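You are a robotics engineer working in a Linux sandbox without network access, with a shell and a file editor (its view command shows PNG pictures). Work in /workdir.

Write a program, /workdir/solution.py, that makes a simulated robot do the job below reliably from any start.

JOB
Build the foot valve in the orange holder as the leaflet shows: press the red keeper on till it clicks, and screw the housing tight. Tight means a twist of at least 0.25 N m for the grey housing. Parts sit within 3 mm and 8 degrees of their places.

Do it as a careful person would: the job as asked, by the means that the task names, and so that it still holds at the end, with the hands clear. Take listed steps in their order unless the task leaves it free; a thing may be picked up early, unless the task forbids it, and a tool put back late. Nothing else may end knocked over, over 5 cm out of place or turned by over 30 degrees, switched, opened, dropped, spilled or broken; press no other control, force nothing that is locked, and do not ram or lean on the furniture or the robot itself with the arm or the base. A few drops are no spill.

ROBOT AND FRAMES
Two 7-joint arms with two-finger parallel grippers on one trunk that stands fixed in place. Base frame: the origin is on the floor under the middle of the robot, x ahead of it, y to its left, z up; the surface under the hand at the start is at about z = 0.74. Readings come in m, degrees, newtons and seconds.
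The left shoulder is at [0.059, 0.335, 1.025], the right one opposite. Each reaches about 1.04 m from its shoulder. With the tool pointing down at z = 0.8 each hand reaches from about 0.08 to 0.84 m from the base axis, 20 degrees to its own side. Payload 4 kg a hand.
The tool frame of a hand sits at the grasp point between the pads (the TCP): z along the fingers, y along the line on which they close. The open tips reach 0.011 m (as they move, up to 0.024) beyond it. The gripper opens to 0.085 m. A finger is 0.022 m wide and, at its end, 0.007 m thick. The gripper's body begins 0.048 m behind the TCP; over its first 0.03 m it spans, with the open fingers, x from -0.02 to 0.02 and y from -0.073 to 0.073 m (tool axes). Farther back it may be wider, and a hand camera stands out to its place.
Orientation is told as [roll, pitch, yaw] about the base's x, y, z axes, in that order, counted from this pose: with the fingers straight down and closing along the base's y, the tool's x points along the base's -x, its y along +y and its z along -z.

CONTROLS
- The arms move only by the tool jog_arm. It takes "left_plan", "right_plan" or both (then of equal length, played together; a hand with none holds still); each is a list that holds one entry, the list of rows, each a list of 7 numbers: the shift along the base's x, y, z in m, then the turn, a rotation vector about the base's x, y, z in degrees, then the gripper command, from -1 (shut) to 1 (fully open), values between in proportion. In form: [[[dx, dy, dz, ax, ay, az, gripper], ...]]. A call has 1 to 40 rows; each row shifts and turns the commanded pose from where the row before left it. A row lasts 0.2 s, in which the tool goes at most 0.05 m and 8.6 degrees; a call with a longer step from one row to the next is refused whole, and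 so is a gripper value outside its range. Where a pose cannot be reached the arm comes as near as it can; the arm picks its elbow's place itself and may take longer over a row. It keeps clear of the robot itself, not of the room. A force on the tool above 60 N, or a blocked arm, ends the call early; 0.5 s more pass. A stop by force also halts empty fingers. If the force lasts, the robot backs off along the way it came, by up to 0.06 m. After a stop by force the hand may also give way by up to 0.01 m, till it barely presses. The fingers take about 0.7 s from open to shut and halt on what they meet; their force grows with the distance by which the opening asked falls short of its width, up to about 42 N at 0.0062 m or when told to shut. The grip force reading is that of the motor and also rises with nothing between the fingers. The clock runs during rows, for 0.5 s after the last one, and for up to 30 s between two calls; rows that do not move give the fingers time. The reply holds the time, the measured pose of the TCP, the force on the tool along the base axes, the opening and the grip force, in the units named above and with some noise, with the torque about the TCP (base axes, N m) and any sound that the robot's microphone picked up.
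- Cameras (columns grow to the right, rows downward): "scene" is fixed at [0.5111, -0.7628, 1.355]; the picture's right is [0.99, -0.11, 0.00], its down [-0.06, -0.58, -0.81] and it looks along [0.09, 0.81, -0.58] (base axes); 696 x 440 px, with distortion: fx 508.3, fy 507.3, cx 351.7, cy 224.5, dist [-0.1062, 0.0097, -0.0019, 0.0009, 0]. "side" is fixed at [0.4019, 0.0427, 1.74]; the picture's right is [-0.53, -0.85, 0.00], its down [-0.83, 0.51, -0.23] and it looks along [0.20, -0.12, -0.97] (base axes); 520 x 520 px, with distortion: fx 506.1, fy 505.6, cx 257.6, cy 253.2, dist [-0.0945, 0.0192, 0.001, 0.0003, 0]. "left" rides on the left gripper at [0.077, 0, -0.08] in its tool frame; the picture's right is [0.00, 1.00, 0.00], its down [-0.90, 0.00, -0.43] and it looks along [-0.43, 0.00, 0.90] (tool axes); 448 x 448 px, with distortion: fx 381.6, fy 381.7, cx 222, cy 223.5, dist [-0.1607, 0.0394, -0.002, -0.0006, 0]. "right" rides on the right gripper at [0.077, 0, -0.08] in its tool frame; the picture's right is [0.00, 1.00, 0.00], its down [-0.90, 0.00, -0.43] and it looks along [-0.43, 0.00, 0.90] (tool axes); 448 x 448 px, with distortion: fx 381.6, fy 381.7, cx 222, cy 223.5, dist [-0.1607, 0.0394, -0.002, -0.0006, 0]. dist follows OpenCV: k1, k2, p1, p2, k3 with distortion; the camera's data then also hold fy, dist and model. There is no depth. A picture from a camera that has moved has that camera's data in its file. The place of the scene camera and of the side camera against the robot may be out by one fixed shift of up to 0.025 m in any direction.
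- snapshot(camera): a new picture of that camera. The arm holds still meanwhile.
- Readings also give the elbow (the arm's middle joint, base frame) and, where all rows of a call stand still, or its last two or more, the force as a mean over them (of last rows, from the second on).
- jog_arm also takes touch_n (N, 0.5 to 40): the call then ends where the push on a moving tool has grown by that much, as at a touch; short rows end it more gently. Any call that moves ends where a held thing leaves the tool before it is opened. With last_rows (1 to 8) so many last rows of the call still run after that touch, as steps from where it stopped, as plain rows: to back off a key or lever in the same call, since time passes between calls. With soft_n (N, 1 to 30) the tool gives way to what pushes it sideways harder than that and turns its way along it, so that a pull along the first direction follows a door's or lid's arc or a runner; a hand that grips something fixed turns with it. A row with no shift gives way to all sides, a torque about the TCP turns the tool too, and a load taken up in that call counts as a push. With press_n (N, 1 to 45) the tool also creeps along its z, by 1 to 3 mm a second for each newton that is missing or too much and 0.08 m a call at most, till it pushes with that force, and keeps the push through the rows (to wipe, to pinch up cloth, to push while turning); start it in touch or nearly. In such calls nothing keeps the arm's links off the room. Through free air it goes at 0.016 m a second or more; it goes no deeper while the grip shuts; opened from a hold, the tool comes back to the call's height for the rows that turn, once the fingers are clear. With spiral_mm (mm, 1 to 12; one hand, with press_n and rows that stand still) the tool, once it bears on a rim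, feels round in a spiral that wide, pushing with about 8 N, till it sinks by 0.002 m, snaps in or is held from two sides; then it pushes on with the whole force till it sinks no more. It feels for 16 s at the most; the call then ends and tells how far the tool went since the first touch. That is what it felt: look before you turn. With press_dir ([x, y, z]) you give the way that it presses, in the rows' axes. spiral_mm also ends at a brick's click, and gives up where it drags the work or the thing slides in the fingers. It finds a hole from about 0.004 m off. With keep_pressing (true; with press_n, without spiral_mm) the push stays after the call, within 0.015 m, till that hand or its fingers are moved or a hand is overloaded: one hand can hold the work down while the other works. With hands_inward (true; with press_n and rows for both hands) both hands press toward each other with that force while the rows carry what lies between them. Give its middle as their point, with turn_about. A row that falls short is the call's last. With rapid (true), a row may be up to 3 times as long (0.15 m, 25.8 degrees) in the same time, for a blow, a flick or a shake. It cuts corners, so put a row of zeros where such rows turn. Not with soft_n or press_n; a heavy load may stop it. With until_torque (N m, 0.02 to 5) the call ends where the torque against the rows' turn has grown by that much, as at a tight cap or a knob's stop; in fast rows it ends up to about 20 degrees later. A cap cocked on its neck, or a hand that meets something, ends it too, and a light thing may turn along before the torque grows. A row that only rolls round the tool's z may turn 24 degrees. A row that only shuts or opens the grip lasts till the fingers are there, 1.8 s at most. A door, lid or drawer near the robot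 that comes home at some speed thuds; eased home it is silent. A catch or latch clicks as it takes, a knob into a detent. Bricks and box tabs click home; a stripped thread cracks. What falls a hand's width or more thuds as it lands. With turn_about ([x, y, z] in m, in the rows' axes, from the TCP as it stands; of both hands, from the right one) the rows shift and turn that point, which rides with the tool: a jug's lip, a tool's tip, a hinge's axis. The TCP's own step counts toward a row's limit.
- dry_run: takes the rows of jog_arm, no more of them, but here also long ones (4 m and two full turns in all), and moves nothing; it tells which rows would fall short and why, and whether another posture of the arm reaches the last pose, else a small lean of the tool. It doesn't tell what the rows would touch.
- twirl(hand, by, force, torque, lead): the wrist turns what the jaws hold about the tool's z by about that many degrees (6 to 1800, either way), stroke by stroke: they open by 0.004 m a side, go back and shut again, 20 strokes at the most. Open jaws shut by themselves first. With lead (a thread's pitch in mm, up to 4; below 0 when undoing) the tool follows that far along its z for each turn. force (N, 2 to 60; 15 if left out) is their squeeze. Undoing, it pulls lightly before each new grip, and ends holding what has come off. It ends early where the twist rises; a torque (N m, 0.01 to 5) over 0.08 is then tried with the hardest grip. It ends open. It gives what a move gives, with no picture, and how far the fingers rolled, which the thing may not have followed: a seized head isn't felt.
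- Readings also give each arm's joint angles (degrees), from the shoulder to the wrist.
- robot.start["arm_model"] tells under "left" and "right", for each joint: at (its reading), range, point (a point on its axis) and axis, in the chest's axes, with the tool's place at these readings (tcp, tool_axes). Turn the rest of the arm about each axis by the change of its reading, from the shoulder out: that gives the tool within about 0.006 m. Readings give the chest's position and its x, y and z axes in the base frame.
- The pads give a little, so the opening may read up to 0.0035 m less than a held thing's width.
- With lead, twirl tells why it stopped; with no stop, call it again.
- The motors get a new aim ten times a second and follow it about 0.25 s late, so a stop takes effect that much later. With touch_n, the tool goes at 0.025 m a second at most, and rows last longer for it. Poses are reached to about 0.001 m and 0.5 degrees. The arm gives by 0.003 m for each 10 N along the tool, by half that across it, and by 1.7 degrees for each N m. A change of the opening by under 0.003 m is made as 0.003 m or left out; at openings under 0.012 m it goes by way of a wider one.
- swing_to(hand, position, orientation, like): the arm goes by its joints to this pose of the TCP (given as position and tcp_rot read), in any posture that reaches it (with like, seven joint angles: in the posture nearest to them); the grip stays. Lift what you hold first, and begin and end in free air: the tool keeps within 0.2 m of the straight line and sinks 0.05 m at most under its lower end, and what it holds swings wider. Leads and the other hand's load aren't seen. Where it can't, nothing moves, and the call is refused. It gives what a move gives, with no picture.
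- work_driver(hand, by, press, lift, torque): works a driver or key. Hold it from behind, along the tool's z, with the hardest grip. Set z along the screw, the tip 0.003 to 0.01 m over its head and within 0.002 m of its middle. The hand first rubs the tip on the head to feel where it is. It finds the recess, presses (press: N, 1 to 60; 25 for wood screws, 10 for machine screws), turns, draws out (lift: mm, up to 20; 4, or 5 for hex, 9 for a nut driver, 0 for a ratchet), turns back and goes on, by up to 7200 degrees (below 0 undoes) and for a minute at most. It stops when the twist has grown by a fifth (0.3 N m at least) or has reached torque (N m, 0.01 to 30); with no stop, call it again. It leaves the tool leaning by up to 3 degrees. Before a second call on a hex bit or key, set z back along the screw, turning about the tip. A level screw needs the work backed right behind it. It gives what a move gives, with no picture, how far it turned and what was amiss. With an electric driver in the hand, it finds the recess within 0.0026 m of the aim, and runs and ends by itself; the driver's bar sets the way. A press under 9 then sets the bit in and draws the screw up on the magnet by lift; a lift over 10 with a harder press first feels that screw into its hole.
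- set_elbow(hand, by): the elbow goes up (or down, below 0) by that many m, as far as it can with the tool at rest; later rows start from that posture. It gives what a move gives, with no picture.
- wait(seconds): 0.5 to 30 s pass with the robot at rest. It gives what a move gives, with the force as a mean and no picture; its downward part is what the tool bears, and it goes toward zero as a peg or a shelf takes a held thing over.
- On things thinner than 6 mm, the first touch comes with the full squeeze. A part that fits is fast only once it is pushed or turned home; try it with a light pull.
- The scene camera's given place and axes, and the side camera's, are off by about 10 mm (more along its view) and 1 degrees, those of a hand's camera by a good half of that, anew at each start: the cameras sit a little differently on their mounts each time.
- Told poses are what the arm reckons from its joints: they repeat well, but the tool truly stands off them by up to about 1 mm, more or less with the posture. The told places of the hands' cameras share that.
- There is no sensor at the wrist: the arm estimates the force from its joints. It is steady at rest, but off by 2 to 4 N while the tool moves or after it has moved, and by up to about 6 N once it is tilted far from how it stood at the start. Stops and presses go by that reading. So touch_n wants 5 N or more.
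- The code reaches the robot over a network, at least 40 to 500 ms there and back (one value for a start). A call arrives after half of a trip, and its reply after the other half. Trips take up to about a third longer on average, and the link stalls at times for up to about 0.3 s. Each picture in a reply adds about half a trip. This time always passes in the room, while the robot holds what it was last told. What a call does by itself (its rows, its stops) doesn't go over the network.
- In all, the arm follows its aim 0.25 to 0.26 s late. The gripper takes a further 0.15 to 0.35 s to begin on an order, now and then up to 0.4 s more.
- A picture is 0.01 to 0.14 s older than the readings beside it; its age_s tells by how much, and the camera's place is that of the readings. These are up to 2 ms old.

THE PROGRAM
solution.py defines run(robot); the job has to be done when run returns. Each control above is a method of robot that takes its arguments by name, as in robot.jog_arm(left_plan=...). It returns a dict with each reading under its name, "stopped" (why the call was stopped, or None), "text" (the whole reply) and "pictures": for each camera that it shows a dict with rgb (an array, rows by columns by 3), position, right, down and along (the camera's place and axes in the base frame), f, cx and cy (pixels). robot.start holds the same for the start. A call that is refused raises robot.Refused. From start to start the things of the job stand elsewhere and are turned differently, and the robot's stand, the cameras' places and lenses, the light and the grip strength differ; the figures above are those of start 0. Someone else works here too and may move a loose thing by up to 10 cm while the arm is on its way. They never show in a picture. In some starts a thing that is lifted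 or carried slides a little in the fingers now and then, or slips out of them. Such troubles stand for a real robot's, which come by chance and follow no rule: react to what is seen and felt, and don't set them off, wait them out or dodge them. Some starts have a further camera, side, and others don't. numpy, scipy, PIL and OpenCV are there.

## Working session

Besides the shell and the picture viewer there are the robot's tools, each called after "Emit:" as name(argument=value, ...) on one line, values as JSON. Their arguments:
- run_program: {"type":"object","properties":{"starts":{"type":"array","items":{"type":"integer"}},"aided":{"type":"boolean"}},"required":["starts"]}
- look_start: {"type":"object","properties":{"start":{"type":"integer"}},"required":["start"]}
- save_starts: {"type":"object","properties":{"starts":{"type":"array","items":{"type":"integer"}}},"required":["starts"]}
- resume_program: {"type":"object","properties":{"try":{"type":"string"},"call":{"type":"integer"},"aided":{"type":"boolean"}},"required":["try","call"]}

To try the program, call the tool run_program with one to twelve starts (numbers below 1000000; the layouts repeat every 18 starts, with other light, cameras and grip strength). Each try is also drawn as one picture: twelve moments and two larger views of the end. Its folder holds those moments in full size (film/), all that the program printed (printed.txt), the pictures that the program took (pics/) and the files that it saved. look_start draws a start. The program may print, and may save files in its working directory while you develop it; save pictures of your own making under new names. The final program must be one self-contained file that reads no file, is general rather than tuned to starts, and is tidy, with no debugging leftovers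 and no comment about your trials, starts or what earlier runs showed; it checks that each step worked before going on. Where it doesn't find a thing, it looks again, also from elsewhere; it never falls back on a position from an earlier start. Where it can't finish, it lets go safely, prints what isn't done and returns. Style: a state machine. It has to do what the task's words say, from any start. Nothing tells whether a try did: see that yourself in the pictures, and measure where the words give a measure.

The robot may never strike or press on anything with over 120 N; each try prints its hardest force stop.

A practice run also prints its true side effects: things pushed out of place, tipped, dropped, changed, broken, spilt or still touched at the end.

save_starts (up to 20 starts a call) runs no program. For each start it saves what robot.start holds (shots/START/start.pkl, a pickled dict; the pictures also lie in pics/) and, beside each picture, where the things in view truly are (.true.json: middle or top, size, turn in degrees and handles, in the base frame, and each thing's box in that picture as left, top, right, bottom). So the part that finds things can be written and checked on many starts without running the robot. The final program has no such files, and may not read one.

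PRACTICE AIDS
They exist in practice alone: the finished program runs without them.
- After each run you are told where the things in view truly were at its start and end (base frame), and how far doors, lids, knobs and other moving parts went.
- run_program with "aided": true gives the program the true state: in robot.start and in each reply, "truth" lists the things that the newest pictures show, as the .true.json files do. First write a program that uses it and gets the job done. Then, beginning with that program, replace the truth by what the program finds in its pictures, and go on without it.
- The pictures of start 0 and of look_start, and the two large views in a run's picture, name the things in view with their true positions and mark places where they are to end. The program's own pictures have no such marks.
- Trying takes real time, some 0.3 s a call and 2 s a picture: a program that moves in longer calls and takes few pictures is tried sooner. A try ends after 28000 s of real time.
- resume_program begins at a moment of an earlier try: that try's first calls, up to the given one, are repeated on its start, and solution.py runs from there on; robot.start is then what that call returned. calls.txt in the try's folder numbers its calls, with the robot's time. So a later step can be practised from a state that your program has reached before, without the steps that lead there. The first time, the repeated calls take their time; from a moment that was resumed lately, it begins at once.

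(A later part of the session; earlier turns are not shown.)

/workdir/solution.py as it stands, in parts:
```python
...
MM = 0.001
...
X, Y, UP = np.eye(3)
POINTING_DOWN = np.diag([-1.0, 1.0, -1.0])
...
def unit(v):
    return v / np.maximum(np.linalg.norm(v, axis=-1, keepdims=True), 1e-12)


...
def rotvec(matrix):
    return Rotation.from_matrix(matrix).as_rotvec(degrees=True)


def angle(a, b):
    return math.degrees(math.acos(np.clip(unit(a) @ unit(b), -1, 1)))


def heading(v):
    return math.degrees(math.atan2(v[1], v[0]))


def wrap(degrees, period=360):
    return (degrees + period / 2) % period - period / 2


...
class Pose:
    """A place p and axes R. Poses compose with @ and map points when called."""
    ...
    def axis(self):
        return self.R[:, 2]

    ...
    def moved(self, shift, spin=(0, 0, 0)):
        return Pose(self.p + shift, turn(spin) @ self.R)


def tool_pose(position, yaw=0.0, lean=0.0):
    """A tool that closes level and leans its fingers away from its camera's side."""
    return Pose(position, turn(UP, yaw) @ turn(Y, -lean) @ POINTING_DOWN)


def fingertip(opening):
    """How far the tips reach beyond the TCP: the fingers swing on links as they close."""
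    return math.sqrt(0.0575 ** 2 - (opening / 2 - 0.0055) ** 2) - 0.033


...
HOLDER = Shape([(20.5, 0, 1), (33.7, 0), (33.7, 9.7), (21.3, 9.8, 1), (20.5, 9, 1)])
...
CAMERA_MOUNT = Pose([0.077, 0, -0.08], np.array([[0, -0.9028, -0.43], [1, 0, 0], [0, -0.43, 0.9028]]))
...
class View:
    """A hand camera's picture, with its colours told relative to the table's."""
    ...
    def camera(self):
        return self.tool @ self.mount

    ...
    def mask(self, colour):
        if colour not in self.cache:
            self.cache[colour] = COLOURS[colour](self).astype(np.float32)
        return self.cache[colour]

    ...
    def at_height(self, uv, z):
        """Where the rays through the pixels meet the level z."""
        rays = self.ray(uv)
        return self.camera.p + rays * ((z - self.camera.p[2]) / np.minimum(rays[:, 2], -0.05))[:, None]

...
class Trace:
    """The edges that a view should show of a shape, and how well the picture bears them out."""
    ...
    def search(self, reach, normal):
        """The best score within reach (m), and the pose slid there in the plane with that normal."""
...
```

```bash
cd /workdir; cat > dev/p4_hand.py <<'E'
# ---------------------------------------------------------------- the arms

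OPEN = 0.085
UPPER_ARM, FOREARM, WRIST = 0.42, 0.315, 0.3095
NEAREST, FARTHEST = 0.29, 0.724
EASY_POSTURE = [-10, 25, -40, 85, 15, 80, 0]
STILL = [0.0] * 6


class Setback(Exception):
    """A step has not worked out."""


def hand_boxes(closed, opened):
    """The room that a hand takes as it goes between two openings: boxes in tool axes, for y >= 0."""
    inner, outer, tip = closed / 2, opened / 2, fingertip(closed)
    return np.array([
        ([-0.011, inner, -0.020], [0.011, outer + 0.008, tip]),
        ([-0.011, inner, -0.020], [0.011, outer + 0.014, tip - 0.004]),
        ([-0.020, inner, -0.050], [0.020, outer + 0.028, tip - 0.032]),
        ([-0.023, -1.000, -0.080], [0.023, 0.076, -0.046]),
        ([-0.050, -1.000, -0.360], [0.050, 0.055, -0.075]),
        ([-0.078, -1.000, -0.135], [0.000, 0.030, -0.088]),
        ([0.000, -1.000, -0.200], [0.108, 0.030, -0.066])])


def hand_corners(opening):
    boxes = hand_boxes(opening, opening)
    boxes[:, 0, 1] = -boxes[:, 1, 1]
    return np.array([corner for box in boxes for corner in itertools.product(*box.T)])


class Hand:
    """One arm with its gripper and camera. It keeps track of the pose that it was last told."""

    def __init__(self, robot, name):
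        self.robot, self.name, self.mount = robot, name, CAMERA_MOUNT
        chest = Pose(robot.start['chest position'], np.array(robot.start['chest axes']).T)
        self.shoulder = chest(np.array(robot.start['arm_model'][name]['point'][1]))
        self.side = np.sign(self.shoulder[1])
        self.asked = OPEN
        self.read(robot.start, fresh=True)

    def read(self, reply, fresh=False):
        name = self.name
        axes = Rotation.from_euler('xyz', reply[name + '_tcp_rot'], degrees=True).as_matrix()
        self.tool = Pose(reply[name + '_position'], axes @ POINTING_DOWN)
        self.opening, self.squeeze = reply[name + '_grip_width'], reply[name + '_finger_force']
        self.force, self.roll = np.array(reply[name + '_ft_force']), reply[name + '_joint angles'][6]
        if fresh:
            self.aim, self.readings = self.tool, 1
        return reply

    def look(self):
        picture = self.robot.snapshot(camera=self.name)['pictures'][self.name]
        return View(picture, self.tool, self.opening, self.mount)

    def easy_yaw(self, pose):
        """The yaw at which the wrist's last joint is in the middle of its range."""
        return heading(pose.p - self.shoulder) + 180 - 17 * self.side

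    def angles(self, pose, roll=0.0):
        """A pose's yaw, pitch and roll, the yaw counted the way round that the wrist can go."""
        yaw, *others = Rotation.from_matrix(pose.R @ POINTING_DOWN).as_euler('ZYX', degrees=True)
        about = self.easy_yaw(pose) - self.side * roll
        return np.array([about + wrap(yaw - about), *others])

    def strain(self, pose):
        """How near the pose takes the arm to its limits; from 1 on it is out of reach."""
        span = pose.p - WRIST * pose.axis - self.shoulder
        length = np.linalg.norm(span)
        if not NEAREST < length < FARTHEST:
            return math.inf
        slant = math.acos((length ** 2 + FOREARM ** 2 - UPPER_ARM ** 2) / (2 * length * FOREARM))
        return max((length - 0.5) / (FARTHEST - 0.5), (0.5 - length) / (0.5 - NEAREST),
                   (angle(span, pose.axis) - 0.7 * math.degrees(slant)) / 115,
                   abs(wrap(heading(pose.R[:, 1]) - 90 - self.easy_yaw(pose))) / 172)

    def within_reach(self, pose):
        """The pose, shifted level toward the shoulder or away from it as far as the arm needs."""
        span = pose.p - WRIST * pose.axis - self.shoulder
        least, most = (math.sqrt(max(length ** 2 - span[2] ** 2, 0)) for length in (NEAREST, FARTHEST))
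        flat = span * [1, 1, 0]
        return pose.moved(unit(flat) * np.clip(np.linalg.norm(flat), max(least, 0.15), most) - flat)

    def route(self, start, goal, level, load):
        """Poses from start to goal: up, across with hand and load (tool axes) above the level, and down."""
        first, last = self.angles(start, self.roll if start is self.aim else 0.0), self.angles(goal)
        steps = math.ceil(max(np.abs(last - first).max() / 30, np.linalg.norm(goal.p - start.p) / 0.12, 1))
        poses = []
        for share in np.linspace(0, 1, steps + 1):
            axes = Rotation.from_euler('ZYX', first + share * (last - first), degrees=True).as_matrix()
            pose = Pose(start.p + share * (goal.p - start.p), axes @ POINTING_DOWN)
            poses.append(self.within_reach(pose.moved(UP * max(0, level - pose(load)[:, 2].min()))))
        return poses + [goal]

    def rows(self, poses, step, turning):
        rows = []
        for a, b in zip([self.aim] + poses, poses):
            shift, spin = b.p - a.p, rotvec(b.R @ a.R.T)
            count = math.ceil(max(np.linalg.norm(shift) / step, np.linalg.norm(spin) / turning) - 1e-6)
            rows += [[*(shift / max(count, 1)), *(spin / max(count, 1))]] * count
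        return rows

    def plan(self, rows):
        grip = float(np.clip(2 * self.asked / OPEN - 1, -1, 1))
        return {self.name + '_plan': [[[*map(float, row), grip] for row in rows]]}

    def can_follow(self, poses):
        try:
            reply = self.robot.dry_run(**self.plan(self.rows(poses, 1, 180) or [STILL]))
        except self.robot.Refused:
            return False
        return 'fall short' not in reply['text']

    def jog(self, rows, **options):
        """Play the rows; the reply tells whether they were stopped."""
        for first in range(0, len(rows), 40):
            batch = rows[first:first + 40]
            reply = self.robot.jog_arm(**self.plan(batch), **options)
            self.read(reply, fresh=bool(reply['stopped']) or 'press_n' in options)
            if 'left the tool' in (reply['stopped'] or ''):
                raise Setback('it slipped from the fingers')
            if reply['stopped'] or 'press_n' in options:
                break
            for row in batch:
                self.aim = self.aim.moved(row[:3], row[3:])
        return reply

    def follow(self, poses, step=0.035, turning=8, **options):
        """Go through the poses. True where a touch has ended the move, as asked for with touch_n."""
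        stopped = self.jog(self.rows(poses, step, turning) + [STILL], **options)['stopped']
        if stopped and 'touch_n' in options:
            return True
        miss, twist = self.tool.p - self.aim.p, rotvec(self.tool.R @ self.aim.R.T)
        if stopped or np.linalg.norm(miss) > 4 * MM or np.linalg.norm(twist) > 3:
            self.aim, self.readings = self.tool, 1
            raise Setback(f'the {self.name} arm was held up')
        self.readings += 1
        share = max(0.15, 1 / self.readings)
        self.aim = self.aim.moved(share * miss, share * twist)
        return False

    def rise(self, height, step=0.02):
        self.follow([self.within_reach(self.aim.moved(UP * height))], step)

    def sink(self, depth, touch=7):
        """Go straight down by that much, slowly. True where the hand has met something."""
        return self.follow([self.aim.moved(-UP * depth)], 3 * MM, touch_n=touch)

    def swing(self, goal):
        """Go by the joints, through free air, to an easy posture at the goal."""
        orientation = Rotation.from_matrix(goal.R @ POINTING_DOWN).as_euler('xyz', degrees=True)
        self.read(self.robot.swing_to(hand=self.name, position=goal.p.tolist(),
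                                      orientation=orientation.tolist(), like=EASY_POSTURE), fresh=True)

    def grip(self, opening):
        self.asked = min(opening, OPEN)
        self.jog([STILL] * 4)


E
cat > dev/g1.py <<'E'
import pickle
np.set_printoptions(precision=2,suppress=True,linewidth=160)
LOG=[]
def look(h,tag):
    r=h.robot.snapshot(camera=h.name); p=r['pictures'][h.name]
    LOG.append((tag,h.name,p,h.tool.p,h.tool.R,h.opening,h.mount.p,h.mount.R)); return r
def travel(h,goal):
    poses=h.route(h.aim,goal,.83,hand_corners(h.asked))
    if not h.can_follow(poses): print('CANNOT',h.name,goal.p,h.angles(goal),h.strain(goal)); return False
    h.follow(poses); return True
def vantage(hands,point,distance,seen):
    best=[]
    for hand,yaw,lean in itertools.product(hands,range(0,360,30),(10,0,-15,-30,-45)):
        pose=tool_pose(point,yaw,lean); cam=pose@hand.mount; pose=pose.moved(point-distance*cam.axis-cam.p)
        st=hand.strain(pose)
        if st<.97 and pose.p[2]>.84 and (pose@hand.mount).p[0]<.84:
            nov=min([2]+[min(1,angle(cam.axis,(o@hand.mount).axis)/35)+min(1,np.linalg.norm(rotvec(pose.R@o.R.T))/120) for o in seen])
            best.append((max(st,.7)-nov+abs(lean)/200,len(best),hand,pose))
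    return min(best)[2:]
def run(robot):
    hs=[Hand(robot,n) for n in('left','right')]
    park=lambda h:tool_pose([.38,h.side*.42,1.0],180,0)
    T={}
    for t in robot.snapshot(camera='scene').get('truth',[]): T[t['name']]=t
    for h in hs:
        h.swing(park(h)); print(h.name,h.tool.p,robot.wait(seconds=.5)[h.name+'_joint angles'])
    for h in hs:
        for x,y in[(.41,.33),(.67,.33),(.67,.1),(.41,.1)]:
            travel(h,tool_pose([x,h.side*y,1.0],180,-25))
            for t in look(h,'survey').get('truth',[]): T[t['name']]=t
        travel(h,park(h))
    vs=[View(l[2],Pose(l[3],l[4]),l[5]) for l in LOG]; c=[]
    for v in vs:
        m=(v.mask('orange')>.5).astype(np.uint8); n,lab,st,cen=cv2.connectedComponentsWithStats(m)
        for k in range(1,n):
            if st[k,4]>300:
                s,p=Trace(v,HOLDER,'orange',Pose(v.at_height(cen[k],.755)[0]-UP*.005)).search(.008,UP); c.append((s,len(c),p.p))
    print(sorted(c)[::-1][:4]); H=max(c)[2]
    for h in hs:
        seen=[]
        for d in(.19,.19,.26,.19,.26):
            _,p=vantage([h],H,d,seen); seen.append(p)
            if travel(h,p): look(h,'holder')
        for n,t in T.items():
            if 'strip' in n or 'leaflet' in n or (t['centre'][1]>0.02)!=(h.side>0): continue
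            seen=[]
            for d in(.21,.21):
                _,p=vantage([h],np.array(t['centre']),d,seen); seen.append(p)
                if travel(h,p): look(h,n)
        travel(h,park(h))
    pickle.dump(LOG,open('views.pkl','wb')); pickle.dump(T,open('truth.pkl','wb'))
E
cat dev/p[0-4]*.py dev/g1.py > solution.py
```

```text
(no output)
```

Emit:
run_program(starts=[6,8], aided=true)

```text
start 6: the program crashed; ended at 95 s after 68 calls; force stops 0; side effects: none; picture: runs/020_start6/film.png
truly, at the start (base frame, m): blue strainer middle [0.58, -0.014, 0.769], turned 107.0 degrees; stemmed seat middle [0.683, -0.26, 0.764], turned 1.0 degrees; rubber disc middle [0.721, 0.243, 0.761], turned -103.0 degrees; brass flange middle [0.708, -0.059, 0.764], turned -103.0 degrees; steel spring middle [0.837, 0.119, 0.747], turned 81.0 degrees; black o-ring middle [0.738, 0.316, 0.761], turned -103.0 degrees; red keeper middle [0.684, -0.166, 0.764], turned -103.0 degrees; grey housing middle [0.849, -0.009, 0.766], turned -89.0 degrees; long bobbin strip middle [0.696, -0.113, 0.751], turned -103.0 degrees; short bobbin strip middle [0.73, 0.279, 0.751], turned -103.0 degrees
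truly, at the end (base frame, m): blue strainer middle [0.58, -0.014, 0.769], turned 107.0 degrees; stemmed seat middle [0.683, -0.26, 0.764], turned 1.0 degrees; rubber disc middle [0.721, 0.243, 0.761], turned -103.0 degrees; brass flange middle [0.708, -0.059, 0.764], turned -103.0 degrees; steel spring middle [0.837, 0.119, 0.747], turned 81.0 degrees; black o-ring middle [0.738, 0.316, 0.761], turned -103.0 degrees; red keeper middle [0.684, -0.166, 0.764], turned -103.0 degrees; grey housing middle [0.849, -0.009, 0.766], turned -89.0 degrees
left [0.38 0.42 1.  ] [-29.8, 7.2, -15.8, 108.2, 2.4, 64.9, 13.1]
right [ 0.38 -0.42  1.  ] [-29.0, 7.0, -14.4, 108.2, 1.8, 64.8, 13.9]
[(np.float64(1.1642551668054968), 0, array([0.67, 0.05, 0.75])), (np.float64(1.0147439465948804), 3, array([0.68, 0.04, 0.75])), (np.float64(0.25621351020155697), 5, array([0.66, 0.04, 0.75])), (np.float64(0.18269581235969426), 1, array([0.66, 0.05, 0.75]))]
Traceback (most recent call last):
  File "solution.py", line 593, in run
    _,p=vantage([h],H,d,seen); seen.append(p)
        ~~~~~~~^^^^^^^^^^^^^^
  File "solution.py", line 570, in vantage
    return min(best)[2:]
           ~~~^^^^^^
ValueError: min() iterable argument is empty

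start 8: the program crashed; ended at 150 s after 86 calls; force stops 0; side effects: none; picture: runs/020_start8/film.png
truly, at the start (base frame, m): blue strainer middle [0.576, 0.031, 0.769], turned 48.0 degrees; stemmed seat middle [0.578, 0.368, 0.764], turned 45.0 degrees; rubber disc middle [0.676, 0.31, 0.761], turned -101.0 degrees; brass flange middle [0.703, 0.047, 0.764], turned -93.0 degrees; steel spring middle [0.652, -0.051, 0.746], turned 88.0 degrees; black o-ring middle [0.69, 0.384, 0.761], turned -101.0 degrees; red keeper middle [0.698, -0.062, 0.764], turned -93.0 degrees; grey housing middle [0.457, 0.082, 0.766], turned 152.0 degrees; short bobbin strip middle [0.683, 0.347, 0.751], turned -101.0 degrees; long bobbin strip middle [0.7, -0.008, 0.751], turned -93.0 degrees
truly, at the end (base frame, m): blue strainer middle [0.576, 0.031, 0.769], turned 48.0 degrees; stemmed seat middle [0.578, 0.368, 0.764], turned 45.0 degrees; rubber disc middle [0.676, 0.31, 0.761], turned -101.0 degrees; brass flange middle [0.703, 0.047, 0.764], turned -93.0 degrees; steel spring middle [0.652, -0.051, 0.746], turned 88.0 degrees; black o-ring middle [0.69, 0.384, 0.761], turned -101.0 degrees; red keeper middle [0.698, -0.062, 0.764], turned -93.0 degrees; grey housing middle [0.457, 0.082, 0.766], turned 152.0 degrees; short bobbin strip middle [0.683, 0.347, 0.751], turned -101.0 degrees
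left [0.38 0.42 1.  ] [-27.1, 6.9, -12.3, 108.3, 1.4, 64.9, 14.1]
right [ 0.38 -0.42  1.  ] [-28.9, 7.1, -14.7, 108.2, 2.2, 64.9, 13.3]
[(np.float64(1.152533188428706), 0, array([0.61, 0.15, 0.75])), (np.float64(1.1503352222392298), 6, array([0.61, 0.15, 0.75])), (np.float64(1.0343263007509087), 5, array([0.62, 0.15, 0.75])), (np.float64(0.4212624197976719), 3, array([0.82, 0.01, 0.75]))]
Traceback (most recent call last):
  File "solution.py", line 593, in run
    _,p=vantage([h],H,d,seen); seen.append(p)
        ~~~~~~~^^^^^^^^^^^^^^
  File "solution.py", line 570, in vantage
    return min(best)[2:]
           ~~~^^^^^^
ValueError: min() iterable argument is empty
```

```bash
cd /workdir; python3 - <<'E'
s=open('dev/g1.py').read()
s=s.replace("        st=hand.strain(pose)\n","        pose=pose.moved(cam.axis*max(0,.85-pose.p[2])/cam.axis[2]); st=hand.strain(pose)\n").replace("<.84:","<.88:")
open('dev/g1.py','w').write(s)
E
cat dev/p[0-4]*.py dev/g1.py > solution.py
```

```text
(no output)
```

Emit:
run_program(starts=[18,19,20,21,22,23,24,25,26], aided=true)

```text
start 18: the program crashed; ended at 189 s after 115 calls; force stops 0; side effects: none; picture: runs/021_start18/film.png
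truly, at the start (base frame, m): blue strainer middle [0.503, -0.02, 0.769], turned 80.0 degrees; stemmed seat middle [0.798, -0.114, 0.764], turned 73.0 degrees; rubber disc middle [0.592, 0.197, 0.761], turned -88.0 degrees; brass flange middle [0.718, 0.003, 0.764], turned -89.0 degrees; steel spring middle [0.613, -0.216, 0.747], turned -152.0 degrees; black o-ring middle [0.59, 0.271, 0.761], turned -88.0 degrees; red keeper middle [0.719, -0.107, 0.764], turned -89.0 degrees; grey housing middle [0.758, -0.338, 0.766], turned 47.0 degrees; short bobbin strip middle [0.591, 0.234, 0.751], turned -88.0 degrees; long bobbin strip middle [0.719, -0.052, 0.751], turned -89.0 degrees
truly, at the end (base frame, m): blue strainer middle [0.503, -0.02, 0.769], turned 80.0 degrees; stemmed seat middle [0.798, -0.114, 0.764], turned 73.0 degrees; rubber disc middle [0.592, 0.197, 0.761], turned -88.0 degrees; brass flange middle [0.718, 0.003, 0.764], turned -89.0 degrees; steel spring middle [0.613, -0.216, 0.747], turned -152.0 degrees; black o-ring middle [0.59, 0.271, 0.761], turned -88.0 degrees; red keeper middle [0.719, -0.107, 0.764], turned -89.0 degrees; grey housing middle [0.758, -0.338, 0.766], turned 47.0 degrees; long bobbin strip middle [0.719, -0.052, 0.751], turned -89.0 degrees; wood stain tin middle [1.028, -0.47, 0.799], turned -90.0 degrees; short bobbin strip middle [0.591, 0.234, 0.751], turned -88.0 degrees; foot valve leaflet middle [0.977, -0.006, 0.873], turned -80.0 degrees
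left [0.38 0.42 1.  ] [-27.7, 7.0, -13.3, 108.3, 1.9, 64.8, 13.8]
right [ 0.38 -0.42  1.  ] [-32.9, 7.5, -19.2, 107.9, 2.8, 65.1, 12.9]
[(np.float64(1.176844297878904), 2, array([0.61, 0.06, 0.75])), (np.float64(1.113996047904561), 1, array([0.62, 0.06, 0.75])), (np.float64(1.100017892428859), 5, array([0.61, 0.04, 0.75])), (np.float64(0.33380241677424666), 4, array([0.63, 0.04, 0.75]))]
Traceback (most recent call last):
  File "solution.py", line 599, in run
    _,p=vantage([h],np.array(t['centre']),d,seen); seen.append(p)
        ~~~~~~~^^^^^^^^^^^^^^^^^^^^^^^^^^^^^^^^^^
  File "solution.py", line 570, in vantage
    return min(best)[2:]
           ~~~^^^^^^
ValueError: min() iterable argument is empty

start 19: the program ran to its end; ended at 182 s after 127 calls; force stops 0; side effects: none; picture: runs/021_start19/film.png
truly, at the start (base frame, m): blue strainer middle [0.39, -0.079, 0.769], turned 180.0 degrees; stemmed seat middle [0.686, -0.154, 0.764], turned -43.0 degrees; rubber disc middle [0.549, 0.13, 0.761], turned -76.0 degrees; brass flange middle [0.608, -0.124, 0.764], turned -106.0 degrees; steel spring middle [0.457, -0.271, 0.747], turned 78.0 degrees; black o-ring middle [0.532, 0.203, 0.761], turned -76.0 degrees; red keeper middle [0.578, -0.23, 0.764], turned -106.0 degrees; grey housing middle [0.41, -0.375, 0.766], turned -41.0 degrees; short bobbin strip middle [0.541, 0.166, 0.751], turned -76.0 degrees; long bobbin strip middle [0.593, -0.177, 0.751], turned -106.0 degrees
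truly, at the end (base frame, m): blue strainer middle [0.39, -0.079, 0.769], turned 180.0 degrees; stemmed seat middle [0.686, -0.154, 0.764], turned -43.0 degrees; rubber disc middle [0.549, 0.13, 0.761], turned -76.0 degrees; brass flange middle [0.608, -0.124, 0.764], turned -106.0 degrees; steel spring middle [0.457, -0.271, 0.747], turned 78.0 degrees; black o-ring middle [0.532, 0.203, 0.761], turned -76.0 degrees; red keeper middle [0.578, -0.23, 0.764], turned -106.0 degrees; grey housing middle [0.41, -0.375, 0.766], turned -41.0 degrees; short bobbin strip middle [0.541, 0.166, 0.751], turned -76.0 degrees; long bobbin strip middle [0.593, -0.177, 0.751], turned -106.0 degrees
left [0.38 0.42 1.  ] [-28.9, 7.2, -14.6, 108.1, 2.1, 65.1, 13.5]
right [ 0.38 -0.42  1.  ] [-30.5, 7.2, -16.5, 108.1, 2.4, 65.0, 13.4]
[(np.float64(1.2127171680643967), 1, array([ 0.51, -0.05,  0.75])), (np.float64(1.1163178690803357), 10, array([ 0.52, -0.05,  0.75])), (np.float64(1.0690908252457056), 8, array([ 0.51, -0.05,  0.75])), (np.float64(0.3580076724314263), 0, array([ 0.5 , -0.04,  0.75]))]

start 20: the program ran to its end; ended at 216 s after 127 calls; force stops 0; side effects: none; picture: runs/021_start20/film.png
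truly, at the start (base frame, m): blue strainer middle [0.667, 0.15, 0.769], turned 146.0 degrees; stemmed seat middle [0.346, -0.003, 0.764], turned -121.0 degrees; rubber disc middle [0.493, 0.186, 0.761], turned -108.0 degrees; brass flange middle [0.634, -0.049, 0.764], turned -64.0 degrees; steel spring middle [0.545, -0.06, 0.747], turned -175.0 degrees; black o-ring middle [0.517, 0.257, 0.761], turned -108.0 degrees; red keeper middle [0.683, -0.148, 0.764], turned -64.0 degrees; grey housing middle [0.491, -0.212, 0.766], turned 118.0 degrees; short bobbin strip middle [0.505, 0.222, 0.751], turned -108.0 degrees; long bobbin strip middle [0.659, -0.099, 0.751], turned -64.0 degrees
truly, at the end (base frame, m): blue strainer middle [0.667, 0.15, 0.769], turned 146.0 degrees; stemmed seat middle [0.346, -0.003, 0.764], turned -121.0 degrees; rubber disc middle [0.493, 0.186, 0.761], turned -108.0 degrees; brass flange middle [0.634, -0.049, 0.764], turned -64.0 degrees; steel spring middle [0.545, -0.06, 0.747], turned -175.0 degrees; black o-ring middle [0.517, 0.257, 0.761], turned -108.0 degrees; red keeper middle [0.683, -0.148, 0.764], turned -64.0 degrees; grey housing middle [0.491, -0.212, 0.766], turned 118.0 degrees; short bobbin strip middle [0.505, 0.222, 0.751], turned -108.0 degrees
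left [0.38 0.42 1.  ] [-29.4, 7.3, -15.0, 107.9, 1.9, 65.2, 13.9]
right [ 0.38 -0.42  1.  ] [-28.8, 7.0, -14.2, 108.3, 1.7, 64.8, 13.8]
[(np.float64(1.235330579369472), 3, array([0.52, 0.05, 0.75])), (np.float64(1.18099721516607), 9, array([0.51, 0.05, 0.75])), (np.float64(1.1527775952152082), 2, array([0.52, 0.05, 0.75])), (np.float64(0.35498128443180466), 6, array([ 0.77, -0.1 ,  0.75]))]

start 21: the program crashed; ended at 202 s after 120 calls; force stops 0; side effects: none; picture: runs/021_start21/film.png
truly, at the start (base frame, m): blue strainer middle [0.586, 0.196, 0.769], turned -28.0 degrees; stemmed seat middle [0.503, -0.214, 0.764], turned 127.0 degrees; rubber disc middle [0.694, 0.212, 0.761], turned -93.0 degrees; brass flange middle [0.65, -0.085, 0.764], turned -127.0 degrees; steel spring middle [0.615, -0.278, 0.747], turned 53.0 degrees; black o-ring middle [0.698, 0.287, 0.761], turned -93.0 degrees; red keeper middle [0.584, -0.173, 0.764], turned -127.0 degrees; grey housing middle [0.442, -0.075, 0.766], turned -173.0 degrees; short bobbin strip middle [0.696, 0.25, 0.751], turned -93.0 degrees; long bobbin strip middle [0.617, -0.129, 0.751], turned -127.0 degrees; foot valve leaflet middle [0.86, 0.003, 0.873], turned -92.0 degrees
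truly, at the end (base frame, m): blue strainer middle [0.586, 0.196, 0.769], turned -28.0 degrees; stemmed seat middle [0.503, -0.214, 0.764], turned 127.0 degrees; rubber disc middle [0.694, 0.212, 0.761], turned -93.0 degrees; brass flange middle [0.65, -0.085, 0.764], turned -127.0 degrees; steel spring middle [0.615, -0.278, 0.747], turned 53.0 degrees; black o-ring middle [0.698, 0.287, 0.761], turned -93.0 degrees; red keeper middle [0.584, -0.173, 0.764], turned -127.0 degrees; grey housing middle [0.442, -0.075, 0.766], turned -173.0 degrees; long bobbin strip middle [0.617, -0.129, 0.751], turned -127.0 degrees; foot valve leaflet middle [0.86, 0.003, 0.873], turned -92.0 degrees; short bobbin strip middle [0.696, 0.25, 0.751], turned -93.0 degrees
left [0.38 0.42 1.  ] [-27.0, 7.0, -12.6, 108.2, 1.9, 65.0, 13.9]
right [ 0.38 -0.42  1.  ] [-33.9, 7.6, -20.0, 107.9, 2.7, 65.1, 12.8]
[(np.float64(1.2125035370381498), 2, array([0.57, 0.05, 0.75])), (np.float64(1.127447562430921), 8, array([0.56, 0.05, 0.75])), (np.float64(1.0698500796418102), 1, array([0.57, 0.05, 0.75])), (np.float64(0.3508013888514426), 5, array([ 0.78, -0.12,  0.75]))]
Traceback (most recent call last):
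  File "solution.py", line 599, in run
    _,p=vantage([h],np.array(t['centre']),d,seen); seen.append(p)
        ~~~~~~~^^^^^^^^^^^^^^^^^^^^^^^^^^^^^^^^^^
  File "solution.py", line 570, in vantage
    return min(best)[2:]
           ~~~^^^^^^
ValueError: min() iterable argument is empty

start 22: the program ran to its end; ended at 183 s after 123 calls; force stops 0; side effects: none; picture: runs/021_start22/film.png
truly, at the start (base frame, m): blue strainer middle [0.732, -0.026, 0.769], turned -24.0 degrees; stemmed seat middle [0.573, -0.444, 0.764], turned -112.0 degrees; rubber disc middle [0.646, 0.075, 0.761], turned -80.0 degrees; brass flange middle [0.673, -0.202, 0.764], turned -96.0 degrees; steel spring middle [0.568, 0.091, 0.747], turned 66.0 degrees; black o-ring middle [0.633, 0.149, 0.761], turned -80.0 degrees; red keeper middle [0.662, -0.312, 0.764], turned -96.0 degrees; grey housing middle [0.398, -0.164, 0.766], turned 64.0 degrees; long bobbin strip middle [0.667, -0.257, 0.751], turned -96.0 degrees; short bobbin strip middle [0.64, 0.112, 0.751], turned -80.0 degrees
truly, at the end (base frame, m): blue strainer middle [0.732, -0.026, 0.769], turned -24.0 degrees; stemmed seat middle [0.573, -0.444, 0.764], turned -112.0 degrees; rubber disc middle [0.646, 0.075, 0.761], turned -80.0 degrees; brass flange middle [0.673, -0.202, 0.764], turned -96.0 degrees; steel spring middle [0.568, 0.091, 0.747], turned 66.0 degrees; black o-ring middle [0.633, 0.149, 0.761], turned -80.0 degrees; red keeper middle [0.662, -0.312, 0.764], turned -96.0 degrees; grey housing middle [0.398, -0.164, 0.766], turned 64.0 degrees; long bobbin strip middle [0.667, -0.257, 0.751], turned -96.0 degrees
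left [0.38 0.42 1.  ] [-27.3, 7.1, -12.4, 108.1, 1.5, 65.1, 14.5]
right [ 0.38 -0.42  1.  ] [-32.1, 7.2, -17.9, 108.2, 2.3, 64.7, 13.5]
[(np.float64(1.208019407444319), 7, array([ 0.62, -0.04,  0.75])), (np.float64(1.1781630664691711), 2, array([ 0.62, -0.05,  0.75])), (np.float64(1.1014150449438207), 6, array([ 0.62, -0.04,  0.75])), (np.float64(0.4452802680764625), 1, array([ 0.63, -0.05,  0.75]))]

start 23: the program crashed; ended at 170 s after 115 calls; force stops 0; side effects: none; picture: runs/021_start23/film.png
truly, at the start (base frame, m): blue strainer middle [0.684, 0.029, 0.769], turned 108.0 degrees; stemmed seat middle [0.57, -0.15, 0.764], turned -118.0 degrees; rubber disc middle [0.633, 0.168, 0.761], turned -126.0 degrees; brass flange middle [0.646, -0.055, 0.764], turned -71.0 degrees; steel spring middle [0.697, -0.125, 0.755], turned 106.0 degrees; black o-ring middle [0.678, 0.228, 0.761], turned -126.0 degrees; red keeper middle [0.682, -0.159, 0.764], turned -71.0 degrees; grey housing middle [0.43, -0.033, 0.766], turned -151.0 degrees; short bobbin strip middle [0.656, 0.198, 0.751], turned -126.0 degrees; long bobbin strip middle [0.664, -0.107, 0.751], turned -71.0 degrees
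truly, at the end (base frame, m): blue strainer middle [0.684, 0.029, 0.769], turned 108.0 degrees; stemmed seat middle [0.57, -0.15, 0.764], turned -118.0 degrees; rubber disc middle [0.633, 0.168, 0.761], turned -126.0 degrees; brass flange middle [0.646, -0.055, 0.764], turned -71.0 degrees; steel spring middle [0.697, -0.125, 0.755], turned 106.0 degrees; black o-ring middle [0.678, 0.228, 0.761], turned -126.0 degrees; red keeper middle [0.682, -0.159, 0.764], turned -71.0 degrees; grey housing middle [0.43, -0.033, 0.766], turned -151.0 degrees; long bobbin strip middle [0.664, -0.107, 0.751], turned -71.0 degrees; short bobbin strip middle [0.656, 0.198, 0.751], turned -126.0 degrees
left [0.38 0.42 1.  ] [-27.2, 7.1, -12.4, 108.1, 1.5, 65.1, 14.3]
right [ 0.38 -0.42  1.  ] [-27.2, 6.9, -12.6, 108.4, 1.6, 64.7, 14.0]
[(np.float64(1.2221248253355759), 2, array([0.57, 0.06, 0.75])), (np.float64(1.2094561251091247), 7, array([0.57, 0.05, 0.75])), (np.float64(1.0902567037382875), 1, array([0.56, 0.05, 0.75])), (np.float64(0.45882607017224863), 4, array([ 0.85, -0.02,  0.75]))]
CANNOT right [ 0.67 -0.11  0.86] [330. -10.   0.] 0.6551750086641243
CANNOT right [ 0.67 -0.15  0.87] [330.   0.   0.] 0.7156374276871591
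Traceback (most recent call last):
  File "solution.py", line 599, in run
    _,p=vantage([h],np.array(t['centre']),d,seen); seen.append(p)
        ~~~~~~~^^^^^^^^^^^^^^^^^^^^^^^^^^^^^^^^^^
  File "solution.py", line 570, in vantage
    return min(best)[2:]
           ~~~^^^^^^
ValueError: min() iterable argument is empty

start 24: the program ran to its end; ended at 169 s after 105 calls; force stops 0; side effects: none; picture: runs/021_start24/film.png
truly, at the start (base frame, m): blue strainer middle [0.58, -0.014, 0.769], turned 107.0 degrees; stemmed seat middle [0.683, -0.26, 0.764], turned 1.0 degrees; rubber disc middle [0.721, 0.243, 0.761], turned -103.0 degrees; brass flange middle [0.708, -0.059, 0.764], turned -103.0 degrees; steel spring middle [0.837, 0.119, 0.747], turned 81.0 degrees; black o-ring middle [0.738, 0.316, 0.761], turned -103.0 degrees; red keeper middle [0.684, -0.166, 0.764], turned -103.0 degrees; grey housing middle [0.849, -0.009, 0.766], turned -89.0 degrees; short bobbin strip middle [0.73, 0.279, 0.751], turned -103.0 degrees; long bobbin strip middle [0.696, -0.113, 0.751], turned -103.0 degrees
truly, at the end (base frame, m): blue strainer middle [0.58, -0.014, 0.769], turned 107.0 degrees; stemmed seat middle [0.683, -0.26, 0.764], turned 1.0 degrees; rubber disc middle [0.721, 0.243, 0.761], turned -103.0 degrees; brass flange middle [0.708, -0.059, 0.764], turned -103.0 degrees; steel spring middle [0.837, 0.119, 0.747], turned 81.0 degrees; black o-ring middle [0.738, 0.316, 0.761], turned -103.0 degrees; red keeper middle [0.684, -0.166, 0.764], turned -103.0 degrees; grey housing middle [0.849, -0.009, 0.766], turned -89.0 degrees
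left [0.38 0.42 1.  ] [-30.8, 7.1, -16.5, 108.4, 2.2, 64.6, 13.7]
right [ 0.38 -0.42  1.  ] [-28.8, 7.2, -14.5, 108.1, 2.0, 65.1, 13.8]
[(np.float64(1.1223302149823997), 0, array([0.67, 0.06, 0.75])), (np.float64(1.056442536387767), 3, array([0.67, 0.05, 0.75])), (np.float64(0.437910278451228), 5, array([0.66, 0.05, 0.75])), (np.float64(0.2399314965463377), 1, array([0.66, 0.06, 0.75]))]
CANNOT left [0.7  0.22 0.87] [ 60. -10.  -0.] 0.7103099384418553
CANNOT left [0.72 0.29 0.87] [ 60. -10.  -0.] 0.718641288928761
CANNOT right [ 0.59 -0.03  0.88] [120.   0.   0.] 0.6954222442512563
CANNOT right [ 0.68 -0.27  0.87] [90.  0.  0.] 0.7046105711911207
CANNOT right [ 0.68 -0.18  0.87] [90.  0.  0.] 0.7321279761889825

start 25: the program ran to its end; ended at 220 s after 127 calls; force stops 0; side effects: none; picture: runs/021_start25/film.png
truly, at the start (base frame, m): blue strainer middle [0.595, 0.093, 0.769], turned 93.0 degrees; stemmed seat middle [0.634, -0.422, 0.764], turned 99.0 degrees; rubber disc middle [0.579, 0.185, 0.761], turned -113.0 degrees; brass flange middle [0.595, -0.139, 0.764], turned -68.0 degrees; steel spring middle [0.539, -0.324, 0.747], turned -146.0 degrees; black o-ring middle [0.608, 0.254, 0.761], turned -113.0 degrees; red keeper middle [0.636, -0.241, 0.764], turned -68.0 degrees; grey housing middle [0.479, -0.171, 0.766], turned -71.0 degrees; long bobbin strip middle [0.615, -0.19, 0.751], turned -68.0 degrees; short bobbin strip middle [0.594, 0.22, 0.751], turned -113.0 degrees
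truly, at the end (base frame, m): blue strainer middle [0.595, 0.093, 0.769], turned 93.0 degrees; stemmed seat middle [0.634, -0.422, 0.764], turned 99.0 degrees; rubber disc middle [0.579, 0.185, 0.761], turned -113.0 degrees; brass flange middle [0.595, -0.139, 0.764], turned -68.0 degrees; steel spring middle [0.539, -0.324, 0.747], turned -146.0 degrees; black o-ring middle [0.608, 0.254, 0.761], turned -113.0 degrees; red keeper middle [0.636, -0.241, 0.764], turned -68.0 degrees; grey housing middle [0.479, -0.171, 0.766], turned -71.0 degrees; short bobbin strip middle [0.594, 0.22, 0.751], turned -113.0 degrees; long bobbin strip middle [0.615, -0.19, 0.751], turned -68.0 degrees
left [0.38 0.42 1.  ] [-27.5, 6.9, -12.9, 108.4, 1.7, 64.7, 13.9]
right [ 0.38 -0.42  1.  ] [-31.5, 7.6, -17.8, 107.9, 2.7, 65.2, 12.9]
[(np.float64(1.1900010373237304), 9, array([ 0.53, -0.  ,  0.75])), (np.float64(1.1754950963279365), 3, array([ 0.52, -0.01,  0.75])), (np.float64(1.0355289214014252), 7, array([ 0.52, -0.  ,  0.75])), (np.float64(1.0259871299063548), 2, array([ 0.52, -0.01,  0.75]))]

start 26: the program ran to its end; ended at 225 s after 116 calls; force stops 0; side effects: none; picture: runs/021_start26/film.png
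truly, at the start (base frame, m): blue strainer middle [0.576, 0.031, 0.769], turned 48.0 degrees; stemmed seat middle [0.578, 0.368, 0.764], turned 45.0 degrees; rubber disc middle [0.676, 0.31, 0.761], turned -101.0 degrees; brass flange middle [0.703, 0.047, 0.764], turned -93.0 degrees; steel spring middle [0.652, -0.051, 0.746], turned 88.0 degrees; black o-ring middle [0.69, 0.384, 0.761], turned -101.0 degrees; red keeper middle [0.698, -0.062, 0.764], turned -93.0 degrees; grey housing middle [0.457, 0.082, 0.766], turned 152.0 degrees; short bobbin strip middle [0.683, 0.347, 0.751], turned -101.0 degrees; long bobbin strip middle [0.7, -0.008, 0.751], turned -93.0 degrees; foot valve leaflet middle [0.916, 0.121, 0.873], turned -107.0 degrees
truly, at the end (base frame, m): blue strainer middle [0.576, 0.031, 0.769], turned 48.0 degrees; stemmed seat middle [0.578, 0.368, 0.764], turned 45.0 degrees; rubber disc middle [0.676, 0.31, 0.761], turned -101.0 degrees; brass flange middle [0.703, 0.047, 0.764], turned -93.0 degrees; steel spring middle [0.652, -0.051, 0.746], turned 88.0 degrees; black o-ring middle [0.69, 0.384, 0.761], turned -101.0 degrees; red keeper middle [0.698, -0.062, 0.764], turned -93.0 degrees; grey housing middle [0.457, 0.082, 0.766], turned 152.0 degrees; short bobbin strip middle [0.683, 0.347, 0.751], turned -101.0 degrees
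left [0.38 0.42 1.  ] [-27.9, 7.2, -13.5, 108.1, 1.9, 65.1, 13.7]
right [ 0.38 -0.42  1.  ] [-26.6, 6.9, -12.0, 108.3, 1.6, 64.8, 14.1]
[(np.float64(1.148844594412279), 5, array([0.62, 0.15, 0.75])), (np.float64(1.1133760980564666), 0, array([0.61, 0.15, 0.75])), (np.float64(1.0751110915345394), 4, array([0.63, 0.15, 0.75])), (np.float64(0.4401244874564505), 1, array([0.62, 0.15, 0.75]))]
```

```bash
cd /workdir; python3 - <<'E'
s=open('dev/g1.py').read()
s=s.replace("if 'strip' in n or 'leaflet' in n or","if n.split()[-1] not in 'strainer seat disc flange spring o-ring keeper housing'.split() or")
s=s.replace("h.strain(goal)); return False","h.strain(goal),h.robot.dry_run(**h.plan(h.rows(poses,1,180)))['text']); return False")
s=s.replace("    h.follow(poses); return True","    h.follow(poses); J.append((h.name,h.tool.p,h.angles(h.tool),h.joints)); return True")
s=s.replace("LOG=[]","LOG=[]; J=[]\n_read=Hand.read\ndef read(s,r,fresh=False): s.joints=r[s.name+'_joint angles']; return _read(s,r,fresh)\nHand.read=read")
s=s.replace("print('CANNOT',","print('CANNOT from',h.joints,h.angles(h.aim,h.roll),")
s+="    pickle.dump(J,open('joints.pkl','wb'))\n"
open('dev/g1.py','w').write(s)
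E
cat dev/p[0-4]*.py dev/g1.py > solution.py
```

```text
(no output)
```

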